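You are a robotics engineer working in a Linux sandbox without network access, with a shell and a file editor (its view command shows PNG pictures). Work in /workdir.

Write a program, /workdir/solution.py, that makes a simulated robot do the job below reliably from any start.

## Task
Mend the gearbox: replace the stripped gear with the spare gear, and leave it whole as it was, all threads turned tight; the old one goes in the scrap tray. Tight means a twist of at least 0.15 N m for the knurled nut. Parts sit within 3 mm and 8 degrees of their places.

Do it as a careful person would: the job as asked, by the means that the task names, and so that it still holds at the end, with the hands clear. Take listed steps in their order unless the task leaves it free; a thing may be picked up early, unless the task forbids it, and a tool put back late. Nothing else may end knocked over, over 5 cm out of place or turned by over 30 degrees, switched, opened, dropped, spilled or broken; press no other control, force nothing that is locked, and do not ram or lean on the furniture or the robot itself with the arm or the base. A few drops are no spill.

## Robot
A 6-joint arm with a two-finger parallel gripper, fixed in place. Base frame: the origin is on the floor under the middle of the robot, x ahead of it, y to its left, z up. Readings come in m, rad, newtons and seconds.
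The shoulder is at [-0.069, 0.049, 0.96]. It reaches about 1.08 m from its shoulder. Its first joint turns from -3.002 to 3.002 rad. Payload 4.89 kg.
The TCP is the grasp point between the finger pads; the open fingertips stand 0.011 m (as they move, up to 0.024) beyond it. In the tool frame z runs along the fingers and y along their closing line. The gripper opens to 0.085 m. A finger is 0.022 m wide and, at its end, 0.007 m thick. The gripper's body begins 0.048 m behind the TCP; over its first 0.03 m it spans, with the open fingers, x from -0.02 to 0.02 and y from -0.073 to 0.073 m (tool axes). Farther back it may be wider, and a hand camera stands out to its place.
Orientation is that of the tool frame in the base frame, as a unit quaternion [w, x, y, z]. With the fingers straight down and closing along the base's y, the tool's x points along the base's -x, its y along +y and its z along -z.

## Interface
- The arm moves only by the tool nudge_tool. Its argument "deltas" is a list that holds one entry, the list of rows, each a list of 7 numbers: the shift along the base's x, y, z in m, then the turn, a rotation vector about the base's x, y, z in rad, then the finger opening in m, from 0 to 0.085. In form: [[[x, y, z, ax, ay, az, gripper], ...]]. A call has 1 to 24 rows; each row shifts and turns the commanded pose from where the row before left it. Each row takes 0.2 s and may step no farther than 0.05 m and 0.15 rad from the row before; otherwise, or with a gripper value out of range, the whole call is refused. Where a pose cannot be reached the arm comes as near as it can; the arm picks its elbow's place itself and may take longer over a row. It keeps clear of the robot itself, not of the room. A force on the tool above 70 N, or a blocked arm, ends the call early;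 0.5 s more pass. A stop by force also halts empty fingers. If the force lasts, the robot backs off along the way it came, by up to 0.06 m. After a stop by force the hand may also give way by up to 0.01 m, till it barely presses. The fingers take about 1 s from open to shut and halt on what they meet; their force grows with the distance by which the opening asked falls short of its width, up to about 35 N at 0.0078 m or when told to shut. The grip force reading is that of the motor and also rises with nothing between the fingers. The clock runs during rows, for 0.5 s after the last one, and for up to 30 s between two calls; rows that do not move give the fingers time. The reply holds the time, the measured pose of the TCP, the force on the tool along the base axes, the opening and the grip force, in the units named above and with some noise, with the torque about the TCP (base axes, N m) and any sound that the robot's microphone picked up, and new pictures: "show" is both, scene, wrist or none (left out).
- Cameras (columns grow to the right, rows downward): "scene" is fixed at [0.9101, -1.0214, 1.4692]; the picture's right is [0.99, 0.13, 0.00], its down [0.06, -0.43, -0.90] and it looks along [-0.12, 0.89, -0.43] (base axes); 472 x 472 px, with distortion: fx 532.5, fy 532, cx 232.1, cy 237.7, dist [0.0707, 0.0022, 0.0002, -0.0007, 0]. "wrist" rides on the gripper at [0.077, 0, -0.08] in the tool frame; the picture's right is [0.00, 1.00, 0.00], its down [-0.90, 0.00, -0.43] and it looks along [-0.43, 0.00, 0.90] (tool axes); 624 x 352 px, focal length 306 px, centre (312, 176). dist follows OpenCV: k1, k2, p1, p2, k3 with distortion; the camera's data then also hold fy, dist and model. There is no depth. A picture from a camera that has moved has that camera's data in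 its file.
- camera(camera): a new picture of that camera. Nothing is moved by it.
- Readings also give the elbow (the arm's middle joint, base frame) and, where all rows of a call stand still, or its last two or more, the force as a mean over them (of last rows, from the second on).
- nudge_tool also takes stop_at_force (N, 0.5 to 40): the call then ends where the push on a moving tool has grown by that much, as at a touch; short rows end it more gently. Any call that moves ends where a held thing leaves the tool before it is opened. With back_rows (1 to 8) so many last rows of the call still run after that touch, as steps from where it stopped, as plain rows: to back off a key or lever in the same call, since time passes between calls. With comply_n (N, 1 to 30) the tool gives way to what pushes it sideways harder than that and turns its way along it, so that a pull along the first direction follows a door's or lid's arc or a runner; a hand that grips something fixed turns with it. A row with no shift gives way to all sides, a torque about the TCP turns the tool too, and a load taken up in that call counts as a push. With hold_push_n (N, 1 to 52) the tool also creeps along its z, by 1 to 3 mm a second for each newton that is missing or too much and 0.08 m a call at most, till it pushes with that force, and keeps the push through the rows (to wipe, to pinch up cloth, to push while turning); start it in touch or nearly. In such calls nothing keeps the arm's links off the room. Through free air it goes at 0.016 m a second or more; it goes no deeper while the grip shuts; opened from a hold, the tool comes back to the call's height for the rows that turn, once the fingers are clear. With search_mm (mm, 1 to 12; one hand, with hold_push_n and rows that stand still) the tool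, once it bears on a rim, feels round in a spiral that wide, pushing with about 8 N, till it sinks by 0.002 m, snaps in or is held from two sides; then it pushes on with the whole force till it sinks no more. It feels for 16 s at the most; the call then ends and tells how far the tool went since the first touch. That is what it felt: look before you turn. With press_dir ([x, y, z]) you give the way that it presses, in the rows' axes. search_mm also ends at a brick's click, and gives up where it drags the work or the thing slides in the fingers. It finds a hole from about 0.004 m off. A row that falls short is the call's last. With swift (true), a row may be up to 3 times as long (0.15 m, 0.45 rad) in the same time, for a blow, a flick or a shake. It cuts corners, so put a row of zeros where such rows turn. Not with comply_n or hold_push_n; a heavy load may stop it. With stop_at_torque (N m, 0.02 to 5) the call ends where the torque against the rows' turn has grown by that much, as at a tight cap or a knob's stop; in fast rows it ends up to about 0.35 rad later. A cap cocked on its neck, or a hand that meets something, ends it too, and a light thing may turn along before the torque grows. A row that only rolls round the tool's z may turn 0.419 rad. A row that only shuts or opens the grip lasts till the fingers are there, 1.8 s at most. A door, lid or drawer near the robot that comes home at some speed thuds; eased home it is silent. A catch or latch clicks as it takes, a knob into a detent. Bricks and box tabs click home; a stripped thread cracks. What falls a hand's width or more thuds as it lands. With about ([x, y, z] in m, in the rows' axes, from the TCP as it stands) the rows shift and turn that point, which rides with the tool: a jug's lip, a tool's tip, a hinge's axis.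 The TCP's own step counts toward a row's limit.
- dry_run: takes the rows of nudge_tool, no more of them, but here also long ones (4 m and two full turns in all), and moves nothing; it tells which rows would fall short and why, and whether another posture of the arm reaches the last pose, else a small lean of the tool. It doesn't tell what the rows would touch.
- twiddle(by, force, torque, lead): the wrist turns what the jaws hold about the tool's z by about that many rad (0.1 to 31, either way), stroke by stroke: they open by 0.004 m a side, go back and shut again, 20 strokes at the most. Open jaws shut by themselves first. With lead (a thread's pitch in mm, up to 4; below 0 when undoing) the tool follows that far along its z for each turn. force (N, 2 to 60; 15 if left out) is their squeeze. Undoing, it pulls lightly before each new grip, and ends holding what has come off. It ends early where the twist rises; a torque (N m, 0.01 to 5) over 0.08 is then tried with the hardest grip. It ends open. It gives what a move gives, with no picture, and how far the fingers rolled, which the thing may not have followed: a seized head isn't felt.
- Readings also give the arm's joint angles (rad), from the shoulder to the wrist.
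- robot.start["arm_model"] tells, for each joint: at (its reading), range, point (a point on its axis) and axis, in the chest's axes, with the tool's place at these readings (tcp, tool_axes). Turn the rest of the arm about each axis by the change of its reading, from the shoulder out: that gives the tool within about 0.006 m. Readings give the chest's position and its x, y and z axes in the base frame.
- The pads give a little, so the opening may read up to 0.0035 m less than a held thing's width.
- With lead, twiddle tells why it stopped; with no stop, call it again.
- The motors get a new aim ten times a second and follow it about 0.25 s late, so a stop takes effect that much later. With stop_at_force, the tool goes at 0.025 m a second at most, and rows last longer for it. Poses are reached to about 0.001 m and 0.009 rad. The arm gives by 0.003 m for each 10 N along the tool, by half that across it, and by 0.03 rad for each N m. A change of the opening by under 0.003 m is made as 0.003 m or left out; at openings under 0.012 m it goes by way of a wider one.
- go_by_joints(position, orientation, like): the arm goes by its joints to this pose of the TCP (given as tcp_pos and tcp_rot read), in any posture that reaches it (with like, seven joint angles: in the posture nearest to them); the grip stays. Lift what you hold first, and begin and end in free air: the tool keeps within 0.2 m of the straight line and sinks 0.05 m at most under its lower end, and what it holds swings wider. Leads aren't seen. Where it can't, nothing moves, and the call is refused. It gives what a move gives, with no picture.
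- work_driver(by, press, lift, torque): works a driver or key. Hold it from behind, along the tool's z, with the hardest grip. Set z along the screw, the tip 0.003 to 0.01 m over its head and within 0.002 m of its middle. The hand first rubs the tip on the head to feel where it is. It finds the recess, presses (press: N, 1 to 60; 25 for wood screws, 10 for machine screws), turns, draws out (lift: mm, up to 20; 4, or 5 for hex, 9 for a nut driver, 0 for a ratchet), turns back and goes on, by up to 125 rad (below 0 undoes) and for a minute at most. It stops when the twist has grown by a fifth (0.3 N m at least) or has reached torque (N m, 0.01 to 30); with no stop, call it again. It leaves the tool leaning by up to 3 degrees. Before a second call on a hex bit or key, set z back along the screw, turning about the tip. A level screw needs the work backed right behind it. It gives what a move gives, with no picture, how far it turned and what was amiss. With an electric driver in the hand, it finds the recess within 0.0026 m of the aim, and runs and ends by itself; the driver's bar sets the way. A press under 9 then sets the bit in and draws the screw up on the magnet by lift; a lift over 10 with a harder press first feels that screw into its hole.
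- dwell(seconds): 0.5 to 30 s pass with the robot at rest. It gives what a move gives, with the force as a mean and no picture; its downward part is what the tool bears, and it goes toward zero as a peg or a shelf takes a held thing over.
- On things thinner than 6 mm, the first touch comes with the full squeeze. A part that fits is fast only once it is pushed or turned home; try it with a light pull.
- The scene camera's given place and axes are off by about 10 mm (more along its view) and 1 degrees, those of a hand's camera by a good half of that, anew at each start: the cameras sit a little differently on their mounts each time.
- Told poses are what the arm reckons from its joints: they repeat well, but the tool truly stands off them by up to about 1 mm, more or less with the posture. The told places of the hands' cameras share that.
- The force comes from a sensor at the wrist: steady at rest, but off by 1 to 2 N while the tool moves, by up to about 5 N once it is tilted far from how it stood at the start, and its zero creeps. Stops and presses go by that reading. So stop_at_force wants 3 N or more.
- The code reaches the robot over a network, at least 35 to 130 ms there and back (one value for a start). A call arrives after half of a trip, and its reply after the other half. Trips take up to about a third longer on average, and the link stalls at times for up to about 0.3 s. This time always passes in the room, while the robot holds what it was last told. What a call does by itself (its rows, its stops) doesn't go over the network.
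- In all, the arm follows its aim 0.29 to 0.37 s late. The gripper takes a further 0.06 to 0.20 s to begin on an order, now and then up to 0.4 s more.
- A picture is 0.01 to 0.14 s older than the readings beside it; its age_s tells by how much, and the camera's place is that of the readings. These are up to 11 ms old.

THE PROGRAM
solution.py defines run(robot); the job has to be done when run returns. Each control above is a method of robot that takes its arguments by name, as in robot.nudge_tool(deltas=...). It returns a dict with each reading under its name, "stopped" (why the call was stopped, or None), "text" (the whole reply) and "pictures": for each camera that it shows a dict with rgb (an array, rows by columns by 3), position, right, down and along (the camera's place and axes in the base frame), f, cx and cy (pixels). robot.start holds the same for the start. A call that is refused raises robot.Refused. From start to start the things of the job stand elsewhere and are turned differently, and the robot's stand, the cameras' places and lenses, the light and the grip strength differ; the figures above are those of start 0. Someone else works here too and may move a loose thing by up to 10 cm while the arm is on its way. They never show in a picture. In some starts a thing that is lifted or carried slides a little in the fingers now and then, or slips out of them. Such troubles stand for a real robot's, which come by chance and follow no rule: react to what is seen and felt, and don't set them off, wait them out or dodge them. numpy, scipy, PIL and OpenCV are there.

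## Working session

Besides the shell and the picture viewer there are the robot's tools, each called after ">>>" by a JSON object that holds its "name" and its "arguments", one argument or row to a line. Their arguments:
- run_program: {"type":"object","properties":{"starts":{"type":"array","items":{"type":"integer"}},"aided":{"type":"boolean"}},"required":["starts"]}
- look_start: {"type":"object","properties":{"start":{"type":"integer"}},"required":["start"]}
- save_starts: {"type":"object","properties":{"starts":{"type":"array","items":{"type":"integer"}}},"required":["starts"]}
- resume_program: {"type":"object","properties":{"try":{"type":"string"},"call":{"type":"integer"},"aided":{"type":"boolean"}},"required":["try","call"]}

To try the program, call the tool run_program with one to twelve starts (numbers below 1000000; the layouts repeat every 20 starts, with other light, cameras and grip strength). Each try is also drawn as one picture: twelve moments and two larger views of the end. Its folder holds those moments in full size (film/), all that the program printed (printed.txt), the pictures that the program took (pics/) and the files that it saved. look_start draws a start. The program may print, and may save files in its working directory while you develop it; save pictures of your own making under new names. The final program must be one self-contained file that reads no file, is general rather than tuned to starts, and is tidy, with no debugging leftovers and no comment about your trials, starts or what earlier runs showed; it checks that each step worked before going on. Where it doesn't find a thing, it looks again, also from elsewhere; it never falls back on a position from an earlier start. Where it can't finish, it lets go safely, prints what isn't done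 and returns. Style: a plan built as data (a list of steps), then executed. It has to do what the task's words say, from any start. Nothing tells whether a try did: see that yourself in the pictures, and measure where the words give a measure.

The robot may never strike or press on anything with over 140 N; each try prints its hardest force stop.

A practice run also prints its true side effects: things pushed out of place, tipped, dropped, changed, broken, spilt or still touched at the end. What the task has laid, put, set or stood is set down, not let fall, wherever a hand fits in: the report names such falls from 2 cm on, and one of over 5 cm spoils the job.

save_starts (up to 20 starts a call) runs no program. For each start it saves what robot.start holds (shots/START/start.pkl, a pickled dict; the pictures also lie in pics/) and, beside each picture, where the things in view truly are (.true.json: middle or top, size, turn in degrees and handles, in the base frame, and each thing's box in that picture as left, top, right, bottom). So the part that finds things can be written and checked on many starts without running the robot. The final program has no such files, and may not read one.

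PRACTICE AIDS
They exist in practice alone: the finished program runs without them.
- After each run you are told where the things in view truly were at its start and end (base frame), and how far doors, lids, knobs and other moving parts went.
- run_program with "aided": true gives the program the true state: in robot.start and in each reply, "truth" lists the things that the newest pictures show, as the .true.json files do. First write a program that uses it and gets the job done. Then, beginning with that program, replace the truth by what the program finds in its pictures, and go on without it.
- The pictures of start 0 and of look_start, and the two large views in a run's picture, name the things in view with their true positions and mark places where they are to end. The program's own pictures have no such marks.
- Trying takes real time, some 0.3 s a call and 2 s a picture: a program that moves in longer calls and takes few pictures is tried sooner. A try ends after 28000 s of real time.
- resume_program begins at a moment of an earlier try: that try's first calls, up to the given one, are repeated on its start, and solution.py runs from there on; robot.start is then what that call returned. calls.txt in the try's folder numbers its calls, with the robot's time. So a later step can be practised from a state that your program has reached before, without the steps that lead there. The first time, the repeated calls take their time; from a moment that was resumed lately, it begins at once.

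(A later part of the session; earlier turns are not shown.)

```bash
cd /workdir && cat src/a_poses.py src/b_shapes.py src/c_things.py
```

```text
"""Mend the gearbox: swap its stripped gear for the spare and screw it together again."""
import math
from dataclasses import dataclass, field, replace
from functools import cached_property
from itertools import product

import cv2
import numpy as np
from scipy import ndimage
from scipy.optimize import least_squares
from scipy.spatial.transform import Rotation

UP = np.array([0.0, 0.0, 1.0])
PI = math.pi


# ---------------------------------------------------------------------------- poses

def turn(yaw, pitch=0.0, roll=0.0):
    """Rotation matrix: roll about x, then pitch about y, then yaw about z."""
    return Rotation.from_euler('xyz', [roll, pitch, yaw]).as_matrix()


def heading(angle):
    return np.array([math.cos(angle), math.sin(angle), 0.0])


def bearing(way):
    return math.atan2(way[1], way[0])


def wrap(angle, period=2 * PI):
    return (angle + period / 2) % period - period / 2


def apart(a, b):
    """Distance between two points as seen from above."""
    return math.hypot(a[0] - b[0], a[1] - b[1])


def at_height(point, z):
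    return np.array([point[0], point[1], z], float)


@dataclass
class Pose:
    p: np.ndarray
    R: np.ndarray

    def __call__(self, points):
        return np.asarray(points, float) @ self.R.T + self.p

    def __matmul__(self, other):
        return Pose(self(other.p), self.R @ other.R)

    def inverse(self):
        return Pose(-self.R.T @ self.p, self.R.T)

    def moved(self, shift):
        return Pose(self.p + shift, self.R)

    def changed(self, six):
        """This pose shifted along and turned about its own axes."""
        return self @ Pose(np.array(six[:3], float), Rotation.from_rotvec(six[3:6]).as_matrix())

    @property
    def yaw(self):
        return math.atan2(-self.R[0, 1], self.R[1, 1])

    @property
    def tilt(self):
        return math.acos(np.clip(self.R[2, 2], -1, 1))


def level(p, yaw=0.0):
    return Pose(np.array(p, float), turn(yaw))
# --------------------------------------------------------------------------- shapes

# Weights of red, green and blue that rise across one kind of edge; ANY takes any change.
ANY, TO_LIGHT, TO_WOOD, TO_BLUE = (0, 0, 0), (0.4, 0.4, 0.2), (1.0, 0, -0.8), (-0.7, 0, 0.7)

# A point on an edge: the edge's direction, the faces that meet there, and how it looks.
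EDGE = np.dtype([('at', float, 3), ('along', float, 3), ('face', float, 3), ('side', float, 3),
                 ('colour', float, 3), ('weight', float), ('bore', bool)])


def edge(at, along, face, side, colour, weight, bore=False):
    points = np.zeros(len(at), EDGE)
    for name, value in zip(EDGE.names, (at, along, face, side, colour, weight, bore)):
        points[name] = value
    return points


def ring(middle, radius, face, colour, weight=1.0, bore=False):
    angles = np.linspace(0, 2 * PI, int(np.clip(radius / 0.0003, 16, 48)), endpoint=False)
    out = np.column_stack([np.cos(angles), np.sin(angles), 0 * angles])
    return edge(middle + radius * out, np.cross(UP, out), face * UP, out, colour, weight, bore)


@dataclass
class Solid:
    """A box, or an upright cylinder, in a thing's frame. With no weight it only hides things."""
    middle: np.ndarray
    half: np.ndarray
    colour: tuple = ANY
    weight: float = 1.0
    round: bool = False
    toothed: bool = False  # then its rim looks like an edge only from afar

    def entry(self, eye, rays, swell):
        """How many of its own lengths each ray goes from the eye until it meets the solid, swollen all round."""
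        start, half, way = eye - self.middle, self.half + swell, rays.T + 1e-9
        ends = np.stack([(-half - start)[:, None] / way, (half - start)[:, None] / way])
        enters, leaves = ends.min(0).max(0), ends.max(0).min(0)
        if self.round:
            a, b = way[0] ** 2 + way[1] ** 2, start[:2] @ way[:2]
            root = np.sqrt(np.maximum(b * b - a * (start[:2] @ start[:2] - half[0] ** 2), 0))
            enters, leaves = np.maximum(enters, (-b - root) / a), np.minimum(leaves, (root - b) / a)
        return np.where(np.maximum(enters, 0) < leaves, enters, np.inf)

    @cached_property
    def corners(self):
        """Points along its sharp edges."""
        if self.round:
            return np.concatenate([ring(self.middle + face * self.half * UP, self.half[0], face,
                                        self.colour, self.weight) for face in (1, -1)])
        parts, axes = [], np.eye(3)
        for along, first, second in ((0, 2, 1), (1, 2, 0), (2, 0, 1)):
            run = np.linspace(-0.86, 0.86, int(np.clip(self.half[along] / 0.002, 1, 24)))
            for face in (axes[first], -axes[first]):
                for side in (axes[second], -axes[second]):
                    at = self.middle + self.half * (face + side + np.outer(run, axes[along]))
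                    parts.append(edge(at, axes[along], face, side, self.colour, self.weight))
        return np.concatenate(parts)

    def edges(self, eye):
        """Its sharp edges and, if it is round, the lines where its wall turns away from the eye."""
        parts = [self.corners]
        if self.round:
            radius, towards = self.half[0], bearing(eye - self.middle)
            spread = math.acos(radius / max(apart(eye, self.middle), radius))
            for way in (towards - spread, towards + spread):
                out, forth = heading(way), heading(way + PI / 2)
                at = self.middle + radius * out + np.outer(np.linspace(-0.7, 0.7, 5), self.half * UP)
                parts.append(edge(at, UP, out + forth, out - forth, self.colour, self.weight))
        points = np.concatenate(parts)
        if self.toothed:
            points['weight'] *= min(eye @ eye / 0.45 ** 2, 1)
        return points


def slab(length, width, foot, top, x=0.0, y=0.0, **look):
    return Solid(np.array([x, y, (foot + top) / 2]), np.array([length, width, top - foot]) / 2, **look)


def rod(radius, foot, top, x=0.0, **look):
    return slab(2 * radius, 2 * radius, foot, top, x, round=True, **look)


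@dataclass
class Shape:
    """What a thing looks like. Its frame has its origin in the middle of its underside."""
    solids: list
    bores: list = field(default_factory=list)  # each the middle of its mouth, its radius and its colour

    def joined(self, other, place):
        return Shape(self.solids + [replace(solid, middle=solid.middle + place) for solid in other.solids],
                     self.bores + [(np.add(middle, place), *rest) for middle, *rest in other.bores])

    @cached_property
    def corners(self):
        return np.concatenate([solid.corners['at'] for solid in self.solids])

    @cached_property
    def mouths(self):
        return np.array([middle for middle, *_ in self.bores])

    def entry(self, eye, rays, swell):
        return np.min([solid.entry(eye, rays, swell) for solid in self.solids], 0)

    def outline(self, eye):
        """The points of its edges that show from the eye."""
        points = np.concatenate([solid.edges(eye) for solid in self.solids if solid.weight] +
                                [ring(middle, radius, 1, colour, bore=True) for middle, radius, colour in self.bores])
        face, side = (((eye - points['at']) * points[name]).sum(1) > 0 for name in ('face', 'side'))
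        crease = face & side & points['colour'].any(1)
        points = points[points['bore'] | (face | side) & ~crease]
        return points[self.entry(eye, points['at'] - eye, -0.0002) > 1]


def fingers(opening):
    """The two fingers and their links, in the hand's frame."""
    tip, out = 0.033 - math.sqrt(0.057 ** 2 - (opening / 2 - 0.0063) ** 2), opening / 2 + 0.0015
    return Shape([slab(width, thickness, tip + foot, tip + top, y=way * (out + thickness / 2)) for way in (1, -1)
                  for width, thickness, foot, top in ((0.022, 0.0075, 0, 0.039), (0.036, 0.038, 0.039, 0.09))])


PALM = Shape([slab(0.05, 0.08, 0.048, 0.15), slab(0.05, 0.08, 0.066, 0.11, x=-0.08)])  # with the camera
SIGHT = np.linspace([-0.077, 0, 0.08], [-0.025, 0, 0.02], 15)
# --------------------------------------------------------------------------- things

BENCH = 0.75
WOOD = np.array([175.0, 113.0, 60.0])  # pictures are balanced so that the bench has this colour

# The gearbox, measured from the middle of its underside.
STUD, AXLE = 0.066, 0.027
GEAR_SEAT, BRIDGE_SEAT, NUT_SEAT = 0.038, 0.061, 0.069
AXLE_TOP, STUD_TOP, THREAD_TOP = 0.065, 0.078, 0.074
PITCH = 0.0008
BLOCK_TOP, TRAY_FLOOR = 0.01, 0.004


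def wooden(r, g, b):
    return (g > 0.52 * r) & (g < 0.76 * r) & (b > 0.25 * g) & (b < 0.8 * g)


def glaring(r, g, b):
    return (r > 170) & (g >= 0.76 * r) & (g < r) & (b > 0.6 * g) & (b < g)


def white(r, g, b):
    return (r > 130) & (b > 0.72 * r) & (b < 1.15 * r)


def blue(r, g, b):
    return (b > 1.3 * r) & (b > 1.1 * g) & (b > 70)


def red(r, g, b):
    return (r > 1.6 * g) & (b > 0.7 * g) & (r > 90)


def brass(r, g, b):
    return (g > 0.7 * r) & (b < 0.95 * g) & (r > 90)


def brown(r, g, b):
    return (g > 0.5 * r) & (g < 0.85 * r) & (b < g)


def whatever(r, g, b):
    return r >= 0


def grey(r, g, b):
    return (b > 0.8 * r) & (b < 1.3 * r)


@dataclass
class Kind:
    """How a kind of thing is known in a picture, and how it is held."""
    shape: Shape
    tint: callable
    marks: list  # points that show its tint
    period: float = 0.0  # the turn after which it looks the same; none if it is round
    sure: float = 0.17  # the least match with a picture that counts
    tips: float = 0.0  # the fingertips' height over its underside
    width: float = 0.0  # its width between the fingers
    bulk: Shape = None  # the room that it takes up, if its shape does not tell


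def around(radius, z):
    return np.array([radius * heading(angle) + z * UP for angle in np.arange(6) * PI / 3])


CASING = Kind(Shape([slab(0.1699, 0.0958, 0.0045, 0.0072, colour=TO_WOOD),
                     slab(0.1498, 0.0555, 0.0335, 0.0376, colour=TO_WOOD),
                     slab(0.12, 0.045, 0.006, 0.034, weight=0),
                     *(rod(0.0023, BRIDGE_SEAT, STUD_TOP, x) for x in (STUD, -STUD)),
                     *(rod(0.005, GEAR_SEAT, BRIDGE_SEAT, x, weight=0) for x in (STUD, -STUD)),
                     *(rod(radius, GEAR_SEAT, top, x, weight=0) for x in (AXLE, -AXLE)
                       for radius, top in ((0.0195, 0.05), (0.008, 0.06)))]),
              grey, [(x, way * y, z) for x in (-0.055, 0.055) for way in (1, -1)
                     for y, z in ((0.022, 0.0376), (0.043, 0.0072))], PI, sure=0.18)
BRIDGE = Kind(Shape([slab(0.152, 0.026, 0, 0.008)],
                    [((x, 0, 0.008), 0.00205, TO_BLUE) for x in (-AXLE, 0, AXLE)] +
                    [((x, 0, 0.008), 0.003, TO_BLUE) for x in (-STUD, STUD)]),
              blue, [(x, y, 0.008) for x in (-0.045, -0.02, 0.02, 0.045) for y in (-0.007, 0.007)], PI,
              sure=0.25, tips=0.0013, width=0.026)
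NUT = Kind(Shape([rod(0.01185, 0.005, 0.015), rod(0.007, 0, 0.005)],
                 [((0, 0, z), 0.0026, TO_LIGHT) for z in (0.015, 0)]),
           brass, around(0.007, 0.015), tips=0.002, width=0.0235)
SPARE_GEAR = Kind(Shape([rod(0.0195, 0.006, 0.0125, toothed=True), rod(0.0075, 0, 0.006, toothed=True),
                         rod(0.008, 0.0125, 0.022)], [((0, 0, z), 0.002, TO_LIGHT) for z in (0.022, 0)]),
                  white, around(0.013, 0.0125), tips=0.014, width=0.0157)
STRIPPED_GEAR = replace(SPARE_GEAR, tint=brown)
TRAY = Kind(Shape([slab(0.097, 0.097, 0.022, 0.024)]), red, around(0.035, 0.014), PI / 2, sure=0.25,
            bulk=Shape([slab(0.097, 0.097, 0, TRAY_FLOOR)] +
                       [slab(0.097, 0.004, 0, 0.024, y=side) for side in (0.047, -0.047)] +
                       [slab(0.004, 0.097, 0, 0.024, x=side) for side in (0.047, -0.047)]))
BLOCK = Shape([rod(0.037, 0, BLOCK_TOP)])
```

```bash
cd /workdir && cat src/d_pictures.py src/e_arm.py
```

```text
# ------------------------------------------------------------------------- pictures

MOUNT_LOOSE = np.array([0.006] * 3 + [0.01] * 3)  # how far the hand's camera may sit from its told place


class View:
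    """A picture with its camera."""

    def __init__(self, picture, mount, gain):
        self.rgb = np.asarray(picture['rgb'], np.float32) * np.float32(gain)
        axes = np.column_stack([picture['right'], picture['down'], picture['along']])
        self.told = Pose(np.array(picture['position'], float), Rotation.from_matrix(axes).as_matrix())
        self.focus = np.array([picture['f'], picture.get('fy', picture['f'])])
        self.centre = np.array([picture['cx'], picture['cy']]) - 0.5
        self.size = np.array(self.rgb.shape[1::-1])
        self.depths, self.tints = np.full(self.rgb.shape[:2], np.inf), {}
        self.set_mount(mount)

    def set_mount(self, mount):
        """mount is the camera's offset from its told place."""
        self.camera = self.told.changed(mount)

    def project(self, points):
        local = (points - self.camera.p) @ self.camera.R
        return local[..., :2] / np.maximum(local[..., 2:], 1e-4) * self.focus + self.centre

    def screen(self, pose, shape):
        """Notes a thing that hides what lies behind it."""
        eye = pose.inverse() @ self.camera
        pixels = np.indices(self.size).T.reshape(-1, 2)
        rays = np.column_stack([(pixels - self.centre) / self.focus, np.ones(len(pixels))]) @ eye.R.T
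        self.depths = np.minimum(self.depths, shape.entry(eye.p, rays, 0.001).reshape(self.depths.shape))

    def in_sight(self, points):
        pixels, depths = self.project(points), (points - self.camera.p) @ self.camera.R[:, 2]
        return ((pixels >= 3) & (pixels <= self.size - 4)).all(-1) & (depths < self.sample(self.depths, points))

    def sample(self, layer, points):
        """What a layer of the picture's size holds where these points show."""
        pixels = np.clip(np.rint(self.project(points)), 0, self.size - 1).astype(int)
        return layer[pixels[..., 1], pixels[..., 0]]

    def tinted(self, tint):
        if tint not in self.tints:
            self.tints[tint] = tint(*cv2.split(cv2.GaussianBlur(self.rgb, (0, 0), 0.8)))
        return self.tints[tint]

    @cached_property
    def grain(self):
        """For each pixel a complex number: how plain an edge is there, and twice its direction."""
        slope = (cv2.Scharr(self.rgb, -1, 1, 0) + 1j * cv2.Scharr(self.rgb, -1, 0, 1)) / 32
        doubled = (slope ** 2).mean(2) / ((np.abs(slope) ** 2).mean(2) + 25)
        return ndimage.gaussian_filter(doubled, 0.8)

    def outline(self, shape, pose):
        """A thing's edge points in sight, their pixels, and the way out across them."""
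        points = shape.outline(pose.inverse()(self.camera.p))
        points = points[self.in_sight(pose(points['at']))]
        pixels = self.project(pose(points['at']))
        way_out = np.where(points['bore'][:, None], 0, points['face']) + points['side']
        along, out = (self.project(pose(points['at'] + 1e-4 * way)) - pixels for way in (points['along'], way_out))
        across = along[:, ::-1] * [1, -1] / np.maximum(np.linalg.norm(along, axis=1, keepdims=True), 1e-9)
        return points, pixels, across * np.sign((across * out).sum(1, keepdims=True))


def grid(reach, cell):
    """Level shifts, a cell apart, that fill a square."""
    steps = np.arange(-math.ceil(reach / cell), math.ceil(reach / cell) + 1) * cell
    return np.stack(np.meshgrid(steps, steps, [0.0]), -1)[:, :, 0]


def likeness(view, shape, pose, shifts):
    """How well the picture's edges run along the shape's, for each of some small shifts of the pose."""
    points, _, across = view.outline(shape, pose)
    weights = points['weight'] * (across @ [1, -1j]) ** 2
    return (view.sample(view.grain, pose(points['at']) + shifts[:, None]) @ weights).real / (np.abs(weights).sum() + 20)


def tint_share(view, kind, pose, shifts):
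    """The share of a thing's marks in sight that show its tint, for each shift of the pose."""
    marks = pose(kind.marks) + shifts[:, None]
    seen = view.in_sight(marks)
    return (view.sample(view.tinted(kind.tint), marks) & seen).sum(1) / np.maximum(seen.sum(1), 2)


def scan(view, kind, guess, reach, sweep, shun):
    """The poses, up to reach and sweep from the guess, at which the picture is most like the thing."""
    cell = 1.6 * np.linalg.norm(guess.p - view.camera.p) / view.focus[0]
    shifts = grid(reach, cell).reshape(-1, 3)
    for place in shun:
        shifts = shifts[np.linalg.norm((guess.p + shifts - place)[:, :2], axis=1) > 0.018]
    if sweep > 0.2:
        patches = cv2.blur(np.float32(view.tinted(kind.tint)), (9, 9))
        shifts = shifts[view.sample(patches, guess(np.mean(kind.marks, 0)) + shifts) > 0.15]
        shifts = shifts[view.in_sight(guess(around(*np.max(kind.marks, 0)[::2])) + shifts[:, None]).all(1)]
        shifts = shifts[view.sample(view.tinted(wooden), guess(around(0.1, 0)) + shifts[:, None]).sum(1) >= 2]
    found = []
    for angle in np.linspace(-sweep, sweep, 2 * math.ceil(sweep * kind.shape.solids[0].half[0] / cell) + 1):
        pose = Pose(guess.p, turn(angle) @ guess.R)
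        likely = shifts[tint_share(view, kind, pose, shifts) > 0.45]
        tiles = np.rint(likely / 0.04) @ [1, 1000, 0]
        for tile in np.unique(tiles):
            near = likely[tiles == tile]
            scores = likeness(view, kind.shape, pose.moved(near.mean(0)), near - near.mean(0))
            found.append((scores.max(), pose.moved(near[scores.argmax()])))
    best = []
    for _, pose in sorted(found, key=lambda entry: -entry[0]):
        if len(best) < 3 and all(apart(pose.p, other.p) > 0.01 for other in best):
            best.append(pose)
    return best


def trace(view, shape, pose, span):
    """Looks for each edge point within span pixels of where the pose puts it, and tells how plain it is."""
    points, pixels, across = view.outline(shape, pose)
    if not len(points):
        return points, pixels, across, np.zeros(0)
    steps = np.arange(-span - 0.75, span + 0.76, 0.25)
    lines = np.float32(pixels[:, None] + steps[None, :, None] * across[:, None])
    rgb = cv2.remap(view.rgb, lines, None, cv2.INTER_CUBIC, borderMode=cv2.BORDER_REPLICATE)
    change, steps = rgb[:, 4:] - rgb[:, :-4], steps[2:-2]
    rise = np.where(points['colour'].any(1, keepdims=True), (change * points['colour'][:, None]).sum(2),
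                    np.linalg.norm(change, axis=2) / 1.7)
    peak = (rise[:, 1:-1] >= rise[:, :-2]) & (rise[:, 1:-1] >= rise[:, 2:])
    merit = np.where(peak, rise[:, 1:-1], 0) * np.exp(-0.5 * (steps[1:-1] / span) ** 2)
    best, rows = merit.argmax(1) + 1, np.arange(len(pixels))
    before, top, after = (rise[rows, best + i] for i in (-1, 0, 1))
    offset = steps[best] + 0.125 * (after - before) / np.maximum(2 * top - before - after, 1e-6)
    good = (merit.max(1) > 0) & (top > 4)
    return points, pixels + np.where(good, offset, 0)[:, None] * across, across, np.clip(top / 15, 0, 1) * good


def fit(views, shape, guess, loose, mount=None):
    """Moves the guess until the shape lies on the pictures' edges.

    loose tells how far it may be off along and about its own axes. If the camera's mount is
    given, that is bettered too, in place. Gives the pose and the share of edges that agree.
    """
    loose = np.array(loose if mount is None else [*loose, *MOUNT_LOOSE], float)
    free, change = loose > 0, np.zeros(len(loose))

    def misses(x):
        change[free] = x
        pose, parts = guess.changed(change), []
        for view, (points, pixels, across, _) in zip(views, found):
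            if mount is not None:
                view.set_mount(mount + change[6:])
            parts.append(((view.project(pose(points['at'])) - pixels) * across).sum(1))
        return np.concatenate(parts)

    for span in (3, 2, 1.5):
        found = [trace(view, shape, guess.changed(change), span) for view in views]
        weight, plain = np.hstack([(points['weight'], plain) for points, _, _, plain in found])
        best = least_squares(lambda x: np.concatenate([misses(x) * weight * plain, 0.5 * x / loose[free]]),
                             change[free], x_scale=loose[free], loss='cauchy', f_scale=span / 4, max_nfev=10)
        agrees = (np.abs(misses(best.x)) < 0.9) & (plain > 0.3)
    if mount is not None:
        mount += change[6:]
    return guess.changed(change), weight[agrees].sum() / max(weight.sum(), 50)


def play(kind, height=0.0):
    """How far a thing that lies level may be off a scanned pose, as fit takes it."""
    return [0.003, 0.003, height, 0, 0, 0.03 * bool(kind.period)]


def rate(view, kind, pose, share):
    """How well a fitted pose matches a picture, in its edges and its colour."""
    still = np.zeros((1, 3))
    return share * likeness(view, kind.shape, pose, still)[0] * min(1.3 * tint_share(view, kind, pose, still)[0], 1)


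def locate(view, kind, guesses, reach, sweep=0.05, height=0.0, shun=()):
    """The thing's pose near one of the guesses and away from the places to shun, if it shows there."""
    best, found = kind.sure, None
    for guess in guesses:
        for rough in scan(view, kind, guess, reach, min(sweep, kind.period / 2), shun):
            pose, share = fit([view], kind.shape, rough, play(kind, height))
            match = rate(view, kind, pose, share)
            if match > best and abs(pose.p[2] - guess.p[2]) < 0.001 + 7 * height:
                best, found = match, pose
    return found


def triangulate(views, kind, poses):
    """The pose of a thing that each of two pictures has shown at a guessed height."""
    top = kind.shape.mouths[0] * UP
    rays = [pose(top) - view.camera.p for view, pose in zip(views, poses)]
    lengths = np.linalg.lstsq(np.column_stack([rays[0], -rays[1]]), views[1].camera.p - views[0].camera.p, rcond=None)[0]
    return fit(views, kind.shape, poses[1].moved((lengths[1] - 1) * rays[1]), play(kind, 0.003))


def tumbled(kind, middle):
    """Poses of a round part, any way up and at several heights over the middle."""
    for tilt in np.radians([0, 13, 27, 46, 68, 90, 115, 140, 160, 180]):
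        for yaw in np.linspace(0, 2 * PI, int(24 * math.sin(tilt)) + 1, endpoint=False):
            for height in (0.011, 0.045, 0.075):
                yield Pose(middle + height * UP, turn(yaw, tilt)) @ level(-kind.shape.solids[0].middle)


def stretched(views, kind, middle):
    """Poses of a long part along the space that shows its tint in all the pictures."""
    places = middle + grid(0.15, 0.004)[:, :, None] + np.outer(np.arange(-0.03, 0.15, 0.004), UP)
    seen = np.array([view.in_sight(places) for view in views])
    tinted = np.array([view.sample(view.tinted(kind.tint), places) for view in views])
    labels, count = ndimage.label((tinted | ~seen).all(0) & (seen.sum(0) > 1))
    cloud = places[labels == np.bincount(labels.ravel())[1:].argmax() + 1] if count else []
    if len(cloud) > 100:
        along = np.linalg.eigh(np.cov(cloud.T))[1][:, -1]
        for roll in np.radians([-68, -45, -22, 0, 22, 45, 68, 90]):
            attitude = turn(bearing(along), -math.asin(along[2]), roll)
            yield Pose(cloud.mean(0), attitude) @ level(-kind.shape.solids[0].middle)


def discover(views, kind, middle):
    """The pose of a part that lies any way up near the middle, if the pictures agree on one."""
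    guesses, reach, sweep = (stretched(views, kind, middle), 0.03, 0.06) if kind.period else (tumbled(kind, middle), 0.06, 0)
    roughs = []
    for guess in guesses:
        for pose in scan(views[0], kind, guess, reach, sweep, ()):
            shifts = np.outer(np.linspace(-0.1, 0.1, 21), pose(kind.shape.solids[0].middle) - views[0].camera.p)
            scores = sum(likeness(view, kind.shape, pose, shifts) for view in views)
            roughs.append((scores.max(), pose.moved(shifts[scores.argmax()])))
    best, found = kind.sure, None
    for _, rough in sorted(roughs, key=lambda entry: -entry[0])[:15]:
        pose, share = fit(views, kind.shape, rough, [0.003] * 3 + [0.2, 0.2, 0.05 * bool(kind.period)])
        match = np.mean([rate(view, kind, pose, share) for view in views])
        if match > best and pose(kind.shape.corners)[:, 2].min() > middle[2] - 0.003:
            best, found = match, pose
    return found


def patch(corners, size):
    """A mask of that size, set within the corners' convex hull."""
    hull = cv2.convexHull(np.int32(np.clip(np.rint(corners), -9999, 9999)))
    return cv2.fillConvexPoly(np.zeros(size, np.uint8), hull, 1) > 0


class BenchMap:
    """Where the pictures have shown the bench to be bare, and from that how much room there is over it."""
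    CELL, LEVEL, HIGH = 0.003, 0.002, 0.15
    CLUTTER = 0.035  # the height allowed for things that are not known

    def __init__(self, middle):
        self.places = middle + grid(0.42, self.CELL)
        self.size = self.places.shape[:2]
        self.bare, self.pale = np.zeros((2, *self.size), bool)
        self.blocks = []  # the pose and shape of low things that may look like the bench

    def cells(self, points):
        return np.rint((points - self.places[0, 0]) / [self.CELL, self.CELL, self.LEVEL]).astype(int)

    def distances(self, mask):
        """How far each place is from the mask."""
        return self.CELL * cv2.distanceTransform(np.uint8(~mask), cv2.DIST_L2, 5)

    def note(self, view, things):
        """Takes in a picture, but for what the known things, each a (pose, shape), hide in it."""
        hidden = np.any([patch(view.project(pose(solid.corners['at'])), view.size[::-1])
                         for pose, shape in things + self.blocks for solid in shape.solids], 0)
        seen = view.in_sight(self.places) & ~view.sample(ndimage.binary_dilation(hidden, iterations=3), self.places)
        wood, light, glare = (view.sample(view.tinted(tint), self.places) for tint in (wooden, white, glaring))
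        self.bare[seen & ~glare] = wood[seen & ~glare]
        self.pale[seen] = light[seen]

    def room(self, things):
        """Gives a function that tells how far clouds of points keep clear of everything, sideways.

        Wide pale things, such as a stand with a leaflet, may be tall.
        """
        tops = np.full(self.size, -np.inf)
        for pose, shape in things + self.blocks:
            for solid in shape.solids:
                corners = self.cells(pose(solid.corners['at']))
                covered = patch(corners[:, :2], self.size)
                tops[covered] = np.maximum(tops[covered], corners[:, 2].max())
        strange = cv2.medianBlur(np.uint8(~self.bare & (self.distances(tops > -np.inf) > 0.008)), 5)
        tall = cv2.morphologyEx(strange & self.pale, cv2.MORPH_OPEN, np.ones((8, 8)))
        for mask, berth, height in ((strange, 0.01, self.CLUTTER), (tall, 0.015, self.HIGH)):
            near = self.distances(mask > 0) < berth
            tops[near] = np.maximum(tops[near], height / self.LEVEL)
        gaps = np.array([self.distances(tops > level) - self.distances(tops <= level)
                         for level in range(round(self.HIGH / self.LEVEL))]).T

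        def clearance(clouds):
            cells = np.clip(self.cells(clouds), 0, np.array(gaps.shape) - 1)
            return gaps[cells[..., 0], cells[..., 1], cells[..., 2]].min(-1)

        return clearance
# ------------------------------------------------------------------------------ arm

TIP, FINGER = 0.0235, 0.011  # the fingertips' reach beyond the TCP in a grip, and half their width
WRIST = 0.242  # from the TCP up to the wrist's joints
FARTHEST = 1.08  # from the first axis
WIDE, EMPTY = 0.085, 0.006  # the fingers' widest opening, and one at which they hold no part
ROLL = 2.8  # how far the wrist may roll either way
STILL = np.zeros((1, 6))


class Setback(Exception):
    """Something did not work out; the step may be tried again."""


class Lost(Setback):
    """A part is gone, so that trying again is of no use."""


class Arm:
    """The arm. The hand's frame lies at the TCP, with z up the fingers and x away from the camera."""

    def __init__(self, robot):
        self.robot, self.opening, self.holding = robot, WIDE, False
        self.axis = np.array(robot.start['arm_model']['point'][0])
        self.read(robot.start)

    def read(self, reply):
        w, x, y, z = reply['tcp_rot']
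        self.hand = Pose(np.array(reply['tcp_pos']), Rotation.from_quat([x, y, z, w]).as_matrix() * [-1, 1, -1])
        self.swing, *_, self.roll = reply['joint angles']
        self.width, self.twist = reply['width'], reply['ft_torque'][2]
        if self.holding and (self.width < EMPTY or 'left the tool' in str(reply['stopped'])):
            self.holding = False
            raise Setback('it slipped out of the fingers')
        return reply

    def deltas(self, rows):
        """Rows as the robot takes them, rounded so that the roundings do not add up."""
        rounded = np.diff(np.cumsum(rows, 0).round(4), axis=0, prepend=0).round(4)
        return [[row + [min(round(self.opening, 4), WIDE)] for row in rounded.tolist()]]

    def send(self, rows, **guard):
        """Runs the rows and tells whether the guard ended them."""
        for first in range(0, len(rows), 24):
            stopped = self.read(self.robot.nudge_tool(deltas=self.deltas(rows[first:first + 24]), **guard))['stopped']
            if stopped and not guard:
                raise Setback(f'the arm was held up ({stopped})')
            if stopped:
                return True
        return False

    def route(self, goals, step, spin=0.14):
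        """Rows that lead in straight lines through the goals, with the wrist turning the way that it can."""
        def wound(pose, roll=0.0):
            near = self.swing - roll + wrap(bearing(pose.p) - bearing(self.hand.p))
            lean = Rotation.from_matrix(turn(-pose.yaw) @ pose.R).as_rotvec()
            return np.array([*pose.p, near + wrap(pose.yaw - near), *lean])

        stops, legs = [wound(self.hand, self.roll), *map(wound, goals)], []
        for start, end in zip(stops, stops[1:]):
            way = end - start
            count = math.ceil(max(np.linalg.norm(way[:3]) / step, np.linalg.norm(way[3:]) / spin, 1))
            line = np.linspace(start, end, count + 1)
            turns = Rotation.from_euler('z', line[:, 3:4]) * Rotation.from_rotvec(line[:, 4:])
            legs += [np.hstack([np.diff(line[:, :3], axis=0), (turns[1:] * turns[:-1].inv()).as_rotvec()]), STILL]
        return np.vstack(legs[:-1])

    def reaches(self, pose):
        """Whether the hand gets there with a little to spare."""
        rows = self.route([pose.moved(0.006 * heading(bearing(pose.p)))], 1.0, 1.0)
        return 'would fall short' not in self.robot.dry_run(deltas=self.deltas(rows))

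    def stretch(self, pose):
        """How far out the wrist is from the arm's first axis."""
        return np.linalg.norm((pose(WRIST * UP) - self.axis)[..., :2], axis=-1)

    def forearm(self, attitude, swing):
        """Points under the wrist's joints and the forearm's end, measured from the TCP."""
        left = heading(swing + PI / 2)
        back = np.cross(attitude[:, 2], left)
        back *= 0.1 / np.linalg.norm(back)
        joints = WRIST * attitude[:, 2] + np.array([0 * back, back, back - 0.127 * left])
        return (joints[:, None] + around(0.05, -0.05)).reshape(-1, 3)

    def drawn_in(self, pose):
        """The pose, or if that is too far away, one nearer to the robot."""
        for _ in range(30):
            if self.reaches(pose):
                return pose
            pose = pose.moved(-0.006 * heading(bearing(pose.p)))
        raise Setback('it is out of reach')

    def travel(self, goal, clear):
        """Goes to the goal, or to over it, without crossing anything below the height clear."""
        goals = [self.hand, goal] if self.hand.p[2] < clear - 0.003 else [goal]
        goals = [self.drawn_in(pose.moved(max(clear - pose.p[2], 0) * UP)) for pose in goals]
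        self.send(self.route(goals, 0.022 if self.holding else 0.04))

    def feel(self, goal, step=0.005, force=4):
        """Goes slowly towards the goal and tells whether it touched something on the way."""
        return self.send(self.route([goal], step, 0.05), stop_at_force=force)

    def settle(self, goal, within=0.0003):
        """Takes out what is left of the way to a pose close by."""
        for _ in range(5):
            off = goal.inverse() @ self.hand
            if apart(goal.p, self.hand.p) < within and abs(off.p[2]) < 2 * within and abs(off.yaw) < 25 * within:
                return
            self.send(self.route([goal], 0.005))

    def roll_by(self, angle, pitch=0.0, **guard):
        """Rolls the wrist, clockwise from above, and follows a thread of that pitch."""
        count = math.ceil(abs(angle) / 0.41 + 1e-6)
        down = -self.hand.R[:, 2]
        return self.send(np.tile(np.concatenate([down * pitch / (2 * PI), down]) * angle / count, (count, 1)), **guard)

    def open(self, opening):
        self.holding, self.opening = False, opening
        self.send(STILL)

    def shut(self, width):
        """Shuts the fingers on something of that width, or of any if none is given."""
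        self.open(0.0)
        if self.width < EMPTY or width and abs(self.width - width) > 0.003:
            raise Setback('the fingers did not shut on it')
        self.holding = True

    def twiddle(self, **options):
        """Has the wrist work a nut by itself and tells why it stopped."""
        self.holding = False
        stopped = self.read(self.robot.twiddle(**options))['stopped']
        self.opening = self.width
        return str(stopped)

    def picture(self):
        return self.read(self.robot.nudge_tool(deltas=self.deltas(STILL), show='wrist'))['pictures']['wrist']
```

```bash
cd /workdir && sed -n 1,300p src/f_job.py
```

```text
# ------------------------------------------------------------------------------ job

CLEAR = 0.1  # what is carried at this height over the bench passes over the gearbox
SLACK = 0.014  # how much wider than a part the fingers open
TIGHT = 0.2  # N m, with a margin for the sensor
# How the hand may lean when it puts something down; the camera keeps it from leaning far one way.
LEANS = np.array([turn(0, pitch, roll) for roll in (0, 0.5, -0.5) for pitch in np.arange(-0.5, 1.0, 0.01)])


def righting(grip):
    """The hand's attitude that brings what it holds nearest to upright."""
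    return LEANS[np.argmax(LEANS[:, 2] @ grip.R[:, 2] - 0.5 * np.abs(LEANS[:, 2, 1]))]


@dataclass(eq=False)
class Thing:
    name: str
    kind: Kind
    seat: np.ndarray = None  # its place in the gearbox
    pin_top: float = 0.0  # the top of the pins that it slides over
    fitted: bool = False
    stands: float = 0.0  # how high over the bench it may stand, if not on it
    pose: Pose = None  # where it was last seen lying
    astray: bool = False  # whether it has fallen from there, so that it may lie any way up

    @property
    def opening(self):
        """How wide the fingers open for it; if it has fallen, they take it across its widest part."""
        return (2 * self.kind.shape.solids[0].half[1] if self.astray else self.kind.width) + SLACK

    def lose(self, near):
        self.fitted, self.astray, self.pose = False, True, near


class Job:
    """What is known of the bench, and the steps that are done on it."""

    def __init__(self, robot):
        self.arm = Arm(robot)
        self.things = {thing.name: thing for thing in (
            Thing('first nut', NUT, np.array([STUD, 0, NUT_SEAT]), STUD_TOP, fitted=True),
            Thing('second nut', NUT, np.array([-STUD, 0, NUT_SEAT]), STUD_TOP, fitted=True),
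            Thing('bridge', BRIDGE, BRIDGE_SEAT * UP, STUD_TOP, fitted=True),
            Thing('stripped gear', STRIPPED_GEAR, GEAR_SEAT * UP, AXLE_TOP, fitted=True),
            Thing('spare gear', SPARE_GEAR, GEAR_SEAT * UP, AXLE_TOP, stands=BLOCK_TOP),
            Thing('scrap tray', TRAY))}
        self.gearbox, self.bench, self.bench_map = None, BENCH, None
        self.bumps = []  # poses of the hand at which its fingers met something
        self.held, self.grip = None, None  # the part in the fingers and its pose in the hand's frame
        self.gripped = None  # where its bores showed when it was gripped
        self.mount, self.gain, self.reach = np.zeros(6), None, None
        scene = robot.start['pictures']['scene']
        eye, along = np.array(scene['position']), np.array(scene['along'])
        self.ahead = bearing(eye + along * min((BENCH - eye[2]) / min(along[2], -0.01), 1.5))

    # What is known

    def assembly(self):
        """The gearbox as it looks with the parts that are on it now."""
        kind = CASING
        for part in self.things.values():
            if part.fitted:
                kind = replace(kind, shape=kind.shape.joined(part.kind.shape, part.seat))
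                if part.kind is BRIDGE:
                    kind = replace(kind, tint=BRIDGE.tint, marks=BRIDGE.marks + part.seat)
        return kind

    def known(self, but=None):
        """The pose and shape of each thing that is known to stand on the bench."""
        loose = [(thing.pose, thing.kind.bulk or thing.kind.shape) for thing in self.things.values()
                 if thing.pose and not thing.astray and thing not in (but, self.held)]
        return [(self.gearbox, self.assembly().shape), *loose]

    def any_astray(self):
        return any(thing.astray for thing in self.things.values())

    def along(self, quarters=0):
        """The yaw of a hand that faces along the gearbox, or a quarter turn from that, and away from the robot."""
        ahead = bearing(self.gearbox.p)
        return ahead + wrap(self.gearbox.yaw + quarters * PI / 2 - ahead, PI)

    # Looking

    def look(self):
        """Takes a picture, and notes from it how the held part sits and where the bench is free."""
        picture, arm = self.arm.picture(), self.arm
        if self.gain is None:
            rgb = np.asarray(picture['rgb'], float).reshape(-1, 3)
            orange = (rgb[:, 0] > 1.25 * rgb[:, 1]) & (rgb[:, 1] > 1.3 * rgb[:, 2])
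            self.gain = WOOD / np.median(rgb[orange], 0) if orange.mean() > 0.15 else None
        view = View(picture, self.mount, 1.0 if self.gain is None else self.gain)
        view.screen(arm.hand, fingers(arm.width))
        if self.held:
            self.check_grip(view)
            view.screen(arm.hand @ self.grip, self.held.kind.shape)
        if self.bench_map and not self.any_astray():
            self.bench_map.note(view, self.known())
        return view

    def check_grip(self, view):
        kind, hand = self.held.kind, self.arm.hand
        pose = locate(view, replace(kind, tint=whatever, sure=0.06), [hand @ self.grip], 0.006)
        if not pose:
            raise Setback(f'the {self.held.name} does not sit right in the fingers')
        self.grip, pixels = hand.inverse() @ pose, view.project(pose(kind.shape.mouths))
        if self.gripped is None:
            self.gripped = pixels
        if np.abs(pixels - self.gripped).max() > 3:
            raise Setback(f'the {self.held.name} has slid in the fingers')

    def look_from(self, hand):
        self.travel(hand)
        return self.look()

    def outlooks(self, last):
        """Poses from which to search: over where a thing was last, then over the whole bench."""
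        if last:
            towards = self.gearbox.p - last.p
            middle = last.p + towards * min(0.08 / max(np.linalg.norm(towards), 0.01), 1)
            yield level(at_height(middle - 0.12 * heading(bearing(middle)), self.bench + 0.24), bearing(middle))
        for swing, out in ((0, 0.76), (0.35, 0.72), (-0.35, 0.68), (0, 0.6), (0.8, 0.68), (-0.8, 0.68)):
            way = self.ahead + swing
            yield Pose(at_height(out * heading(way), self.bench + 0.36), turn(way, -0.1))

    def search(self, name, kind, last, heights, shun=()):
        """Looks for a thing from one outlook after another, with the hand empty."""
        if self.held:
            self.put_aside()
        self.arm.opening = WIDE
        for outlook in self.outlooks(last):
            view = self.look_from(outlook)
            height = view.camera.p[2] - self.bench
            middle = view.camera([0, 0, height / -view.camera.R[2, 2]])
            guesses = [level(middle + z * UP, last.yaw if last else 0.0) for z in heights]
            pose = locate(view, kind, guesses, height, PI, 0.004, shun)
            if pose and apart(pose.p, self.arm.axis) < FARTHEST:
                return pose
        raise Setback(f'the {name} is nowhere to be seen')

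    def sight_gearbox(self, hand_of):
        """Measures the gearbox from the pose that hand_of gives; if it has been moved, finds it first."""
        held = self.held
        for _ in range(3):
            view = self.look_from(hand_of())
            pose = locate(view, self.assembly(), [self.gearbox], 0.012)
            if pose and apart(pose.p, self.gearbox.p) < 0.008:
                self.gearbox = pose
                return view
            pose = pose or self.search('gearbox', self.assembly(), self.gearbox, [0])
            self.gearbox = level(at_height(pose.p, self.bench), pose.yaw)
            if held is not self.held:
                break
        raise Setback('the gearbox is not where it was')

    def sight_thing(self, thing, hand_of):
        """Finds a loose thing from beside the pose that hand_of gives."""
        held, last, heights = self.held, thing.pose, {0, thing.stands}
        shun = [other.pose.p if other.pose else self.gearbox(other.seat) for other in self.things.values()
                if other is not thing and other.kind is thing.kind]
        for _ in range(3):
            hand = hand_of()
            view = self.look_from(hand.moved(0.05 * np.sign(hand.inverse()(self.gearbox.p)[1]) * hand.R[:, 1]))
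            rests = [Pose(at_height(thing.pose.p, self.bench + z), thing.pose.R) for z in heights]
            pose = locate(view, thing.kind, rests, 0.02, 0.1, 0.003, shun)
            if pose:
                thing.pose = pose
                return view
            shun.append(thing.pose.p)
            thing.pose, thing.astray = last, thing.seat is not None
            thing.pose, thing.astray = self.search(thing.name, thing.kind, last, heights, shun), False
            if held is not self.held:
                break
        raise Setback(f'the {thing.name} is not where it was')

    def hunt(self, part):
        """Finds a part that has fallen, by looking at one place after another from three sides."""
        places = at_height(part.pose.p, self.bench) + np.array([0 * UP, *around(0.1, 0), *around(0.18, 0) @ turn(PI / 6)])
        gaps = self.bench_map.room(self.known())(places[:, None] + self.bench_map.HIGH * UP)
        self.arm.opening = 0.06
        for place in [places[0], *places[1:][gaps[1:] > 0.06]]:
            away = bearing(place - self.gearbox.p + 0.2 * heading(self.ahead))
            views = [self.look_from(level(place + (0.22 if part.kind.period else 0.17) * UP, away + swing))
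                     for swing in (0, -1.1, 1.1)]
            for view, thing in product(views, self.known()):
                view.screen(*thing)
            pose = discover(views, part.kind, place)
            if pose:
                part.stands = pose.p[2] - self.bench
                part.astray = pose.tilt > 0.15 or part.stands > BLOCK_TOP + 0.003
                part.pose = pose if part.astray else level(pose.p, pose.yaw)
                return
        raise Lost(f'the {part.name} is nowhere to be seen')

    def calibrate(self):
        """Learns how the camera sits on the hand by looking at the gearbox from several sides."""
        kind, across = self.assembly(), self.along(1)
        start, views, pixels = self.gearbox, [], []

        def misses(x):
            for view in views:
                view.set_mount(x[4:])
            places = start.changed([*x[:3], 0, 0, x[3]])(kind.shape.mouths)
            return np.concatenate([(view.project(places) - seen).ravel() for view, seen in zip(views, pixels)] +
                                  [0.3 * x[4:] / MOUNT_LOOSE, [0.3 * (start.p[2] + x[2] - BENCH) / 0.002]])

        for shift, height, quarters, lean in ((0, 0.2, 0, 0), (0, 0.13, 0, 0), (0, 0.13, 1, 0), (0.05, 0.13, 0, 0.3),
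                                              (0, 0.13, -1, 0), (-0.05, 0.13, 0, 0)):
            view = self.look_from(Pose(self.gearbox([shift, 0, height]), turn(across + quarters * PI / 2, -lean)))
            pose = locate(view, kind, [self.gearbox.moved(z * UP) for z in (0, 0.006, -0.006)], 0.03, 0.04, 0.005)
            if not pose:
                raise Setback('the gearbox does not show clearly')
            views.append(view)
            pixels.append(view.project(pose(kind.shape.mouths)))
            x = least_squares(misses, np.zeros(10), x_scale=0.01).x
            self.gearbox, self.mount = start.changed([*x[:3], 0, 0, x[3]]), x[4:]
        self.gearbox, share = fit(views, kind.shape, self.gearbox, play(kind, 0.002), self.mount)
        if share < 0.6:
            raise Setback('the pictures of the gearbox do not agree')
        self.bench = self.gearbox.p[2]
        return views

    # Choosing poses for the hand

    def body(self, opening):
        """Points on the hand, on what it holds and on the camera's line of sight to that, in the hand's frame."""
        held = [self.grip(self.held.kind.shape.corners)] if self.held else []
        return np.concatenate([fingers(opening).corners, PALM.corners, SIGHT, *held])

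    def awkwardness(self, hand, body, clearance):
        """A cost for a pose of the hand that is near things, far out or twisted; hand.p may hold many places."""
        points, too_low = body @ hand.R.T, False
        if hand.tilt > 0.6:
            forearm = self.arm.forearm(hand.R, self.ahead)
            points, too_low = np.vstack([points, forearm]), forearm[:, 2].min() < 0.04
        gap = clearance(hand.p[..., None, :] + points)
        twist = np.abs(wrap(hand.yaw - np.arctan2(hand.p[..., 1], hand.p[..., 0])))
        return (15 * np.maximum(0.018 - gap, 0) + 100 * np.maximum(0.004 - gap, 0) + 0.03 * twist +
                100 * np.maximum(self.arm.stretch(hand) - self.reach, 0) + 10 * (twist > 2.6) + 10 * too_low)

    def hand_on(self, kind, place, yaw, lean=0.0):
        """The hand's pose for holding a part that stands at the place."""
        corner = Pose(place + kind.tips * UP - (FINGER - 0.016 * lean) * heading(yaw), turn(yaw, -lean))
        return corner.changed([FINGER, 0, TIP, 0, 0, 0])

    def hand_for(self, place, yaw):
        """The hand's pose that puts the held part level at the place; yaw is the hand's."""
        return level(place, yaw + self.grip.yaw) @ self.grip.inverse()

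    def upright_grips(self, part):
        """Poses of the hand for picking up a part that stands upright, each with a cost."""
        pose, kind = part.pose, part.kind
        for yaw in pose.yaw + np.array([0, PI]) if kind.period else bearing(pose.p) + np.arange(-9, 10) * PI / 12:
            for lean in np.arange(0, 0.5, 0.04):
                yield self.hand_on(kind, pose.p, yaw, lean), lean

    def righting_grips(self, part):
        """Poses of the hand for picking up a fallen part; those cost least from which it can be turned upright."""
        pose, shape = part.pose, part.kind.shape
        axis, floor = pose.R[:, 0 if part.kind.period else 2], pose(shape.corners)[:, 2].min() + 0.0015
        for yaw in bearing(axis) + np.arange(0, 24, 12 if part.kind.period else 1) * PI / 12:
            for lean in np.arange(-0.48, 0.4, 0.12):
                middle = Pose(pose(shape.solids[0].middle), turn(yaw, -lean))
                depth = min((middle.p[2] - floor - FINGER * abs(math.sin(lean))) / math.cos(lean), 0.005)
                hand = middle @ level((TIP - depth) * UP)
                grip = hand.inverse() @ pose
                left = Pose(grip.p, righting(grip) @ grip.R).tilt
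                yield hand, 0.3 * abs(lean) + 0.5 * left + 2 * abs(axis @ hand.R[:, 1])

    def best_grip(self, part):
        """The hand's pose for picking up a part, within reach and clear of other things."""
        def cost(hand, own):
            bumped = sum(apart(hand.p, bump.p) < 0.015 and abs(wrap(hand.yaw - bump.yaw, PI)) < 0.3 for bump in self.bumps)
            return own + self.awkwardness(hand, body, clearance) + 0.5 * bumped

        itself = [(part.pose.moved(-UP), shape) for shape in (part.kind.shape, BLOCK)]
        body, clearance = self.body(part.opening), self.bench_map.room(self.known(part) + itself)
        grips = self.righting_grips(part) if part.astray else self.upright_grips(part)
        for hand, _ in sorted(grips, key=lambda grip: cost(*grip))[:12]:
            if self.arm.reaches(hand.moved(0.035 * UP)):
                return hand
        raise Setback(f'the {part.name} is out of reach')

    def free_spot(self, attitude):
        """The nearest good pose of the hand for putting down what it holds, at that attitude but for the yaw."""
        arm, clearance = self.arm, self.bench_map.room(self.known())
        body, places = self.body(arm.width + SLACK), self.bench_map.places[::3, ::3].reshape(-1, 3)
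        places = places[(clearance(places[:, None]) > 0.01) & (arm.stretch(level(places)) < self.reach + 0.1)]
        places = places - (body @ attitude[2]).min() * UP
        choices = []
        for yaw in self.along() + np.arange(-12, 12) * PI / 12:
            hands = Pose(places, turn(yaw) @ attitude)
            cost = (self.awkwardness(hands, body[::3], clearance) + np.linalg.norm(places - arm.hand.p, axis=1) +
                    5 * np.maximum(arm.stretch(hands) + 0.02 - self.reach, 0) + 0.03 * abs(wrap(yaw - arm.hand.yaw)))
            choices.append((cost.min(), Pose(places[cost.argmin()], hands.R)))
        return min(choices, key=lambda choice: choice[0])[1]

    # Moving parts

    def travel(self, hand):
        body = self.body(self.arm.width)
```

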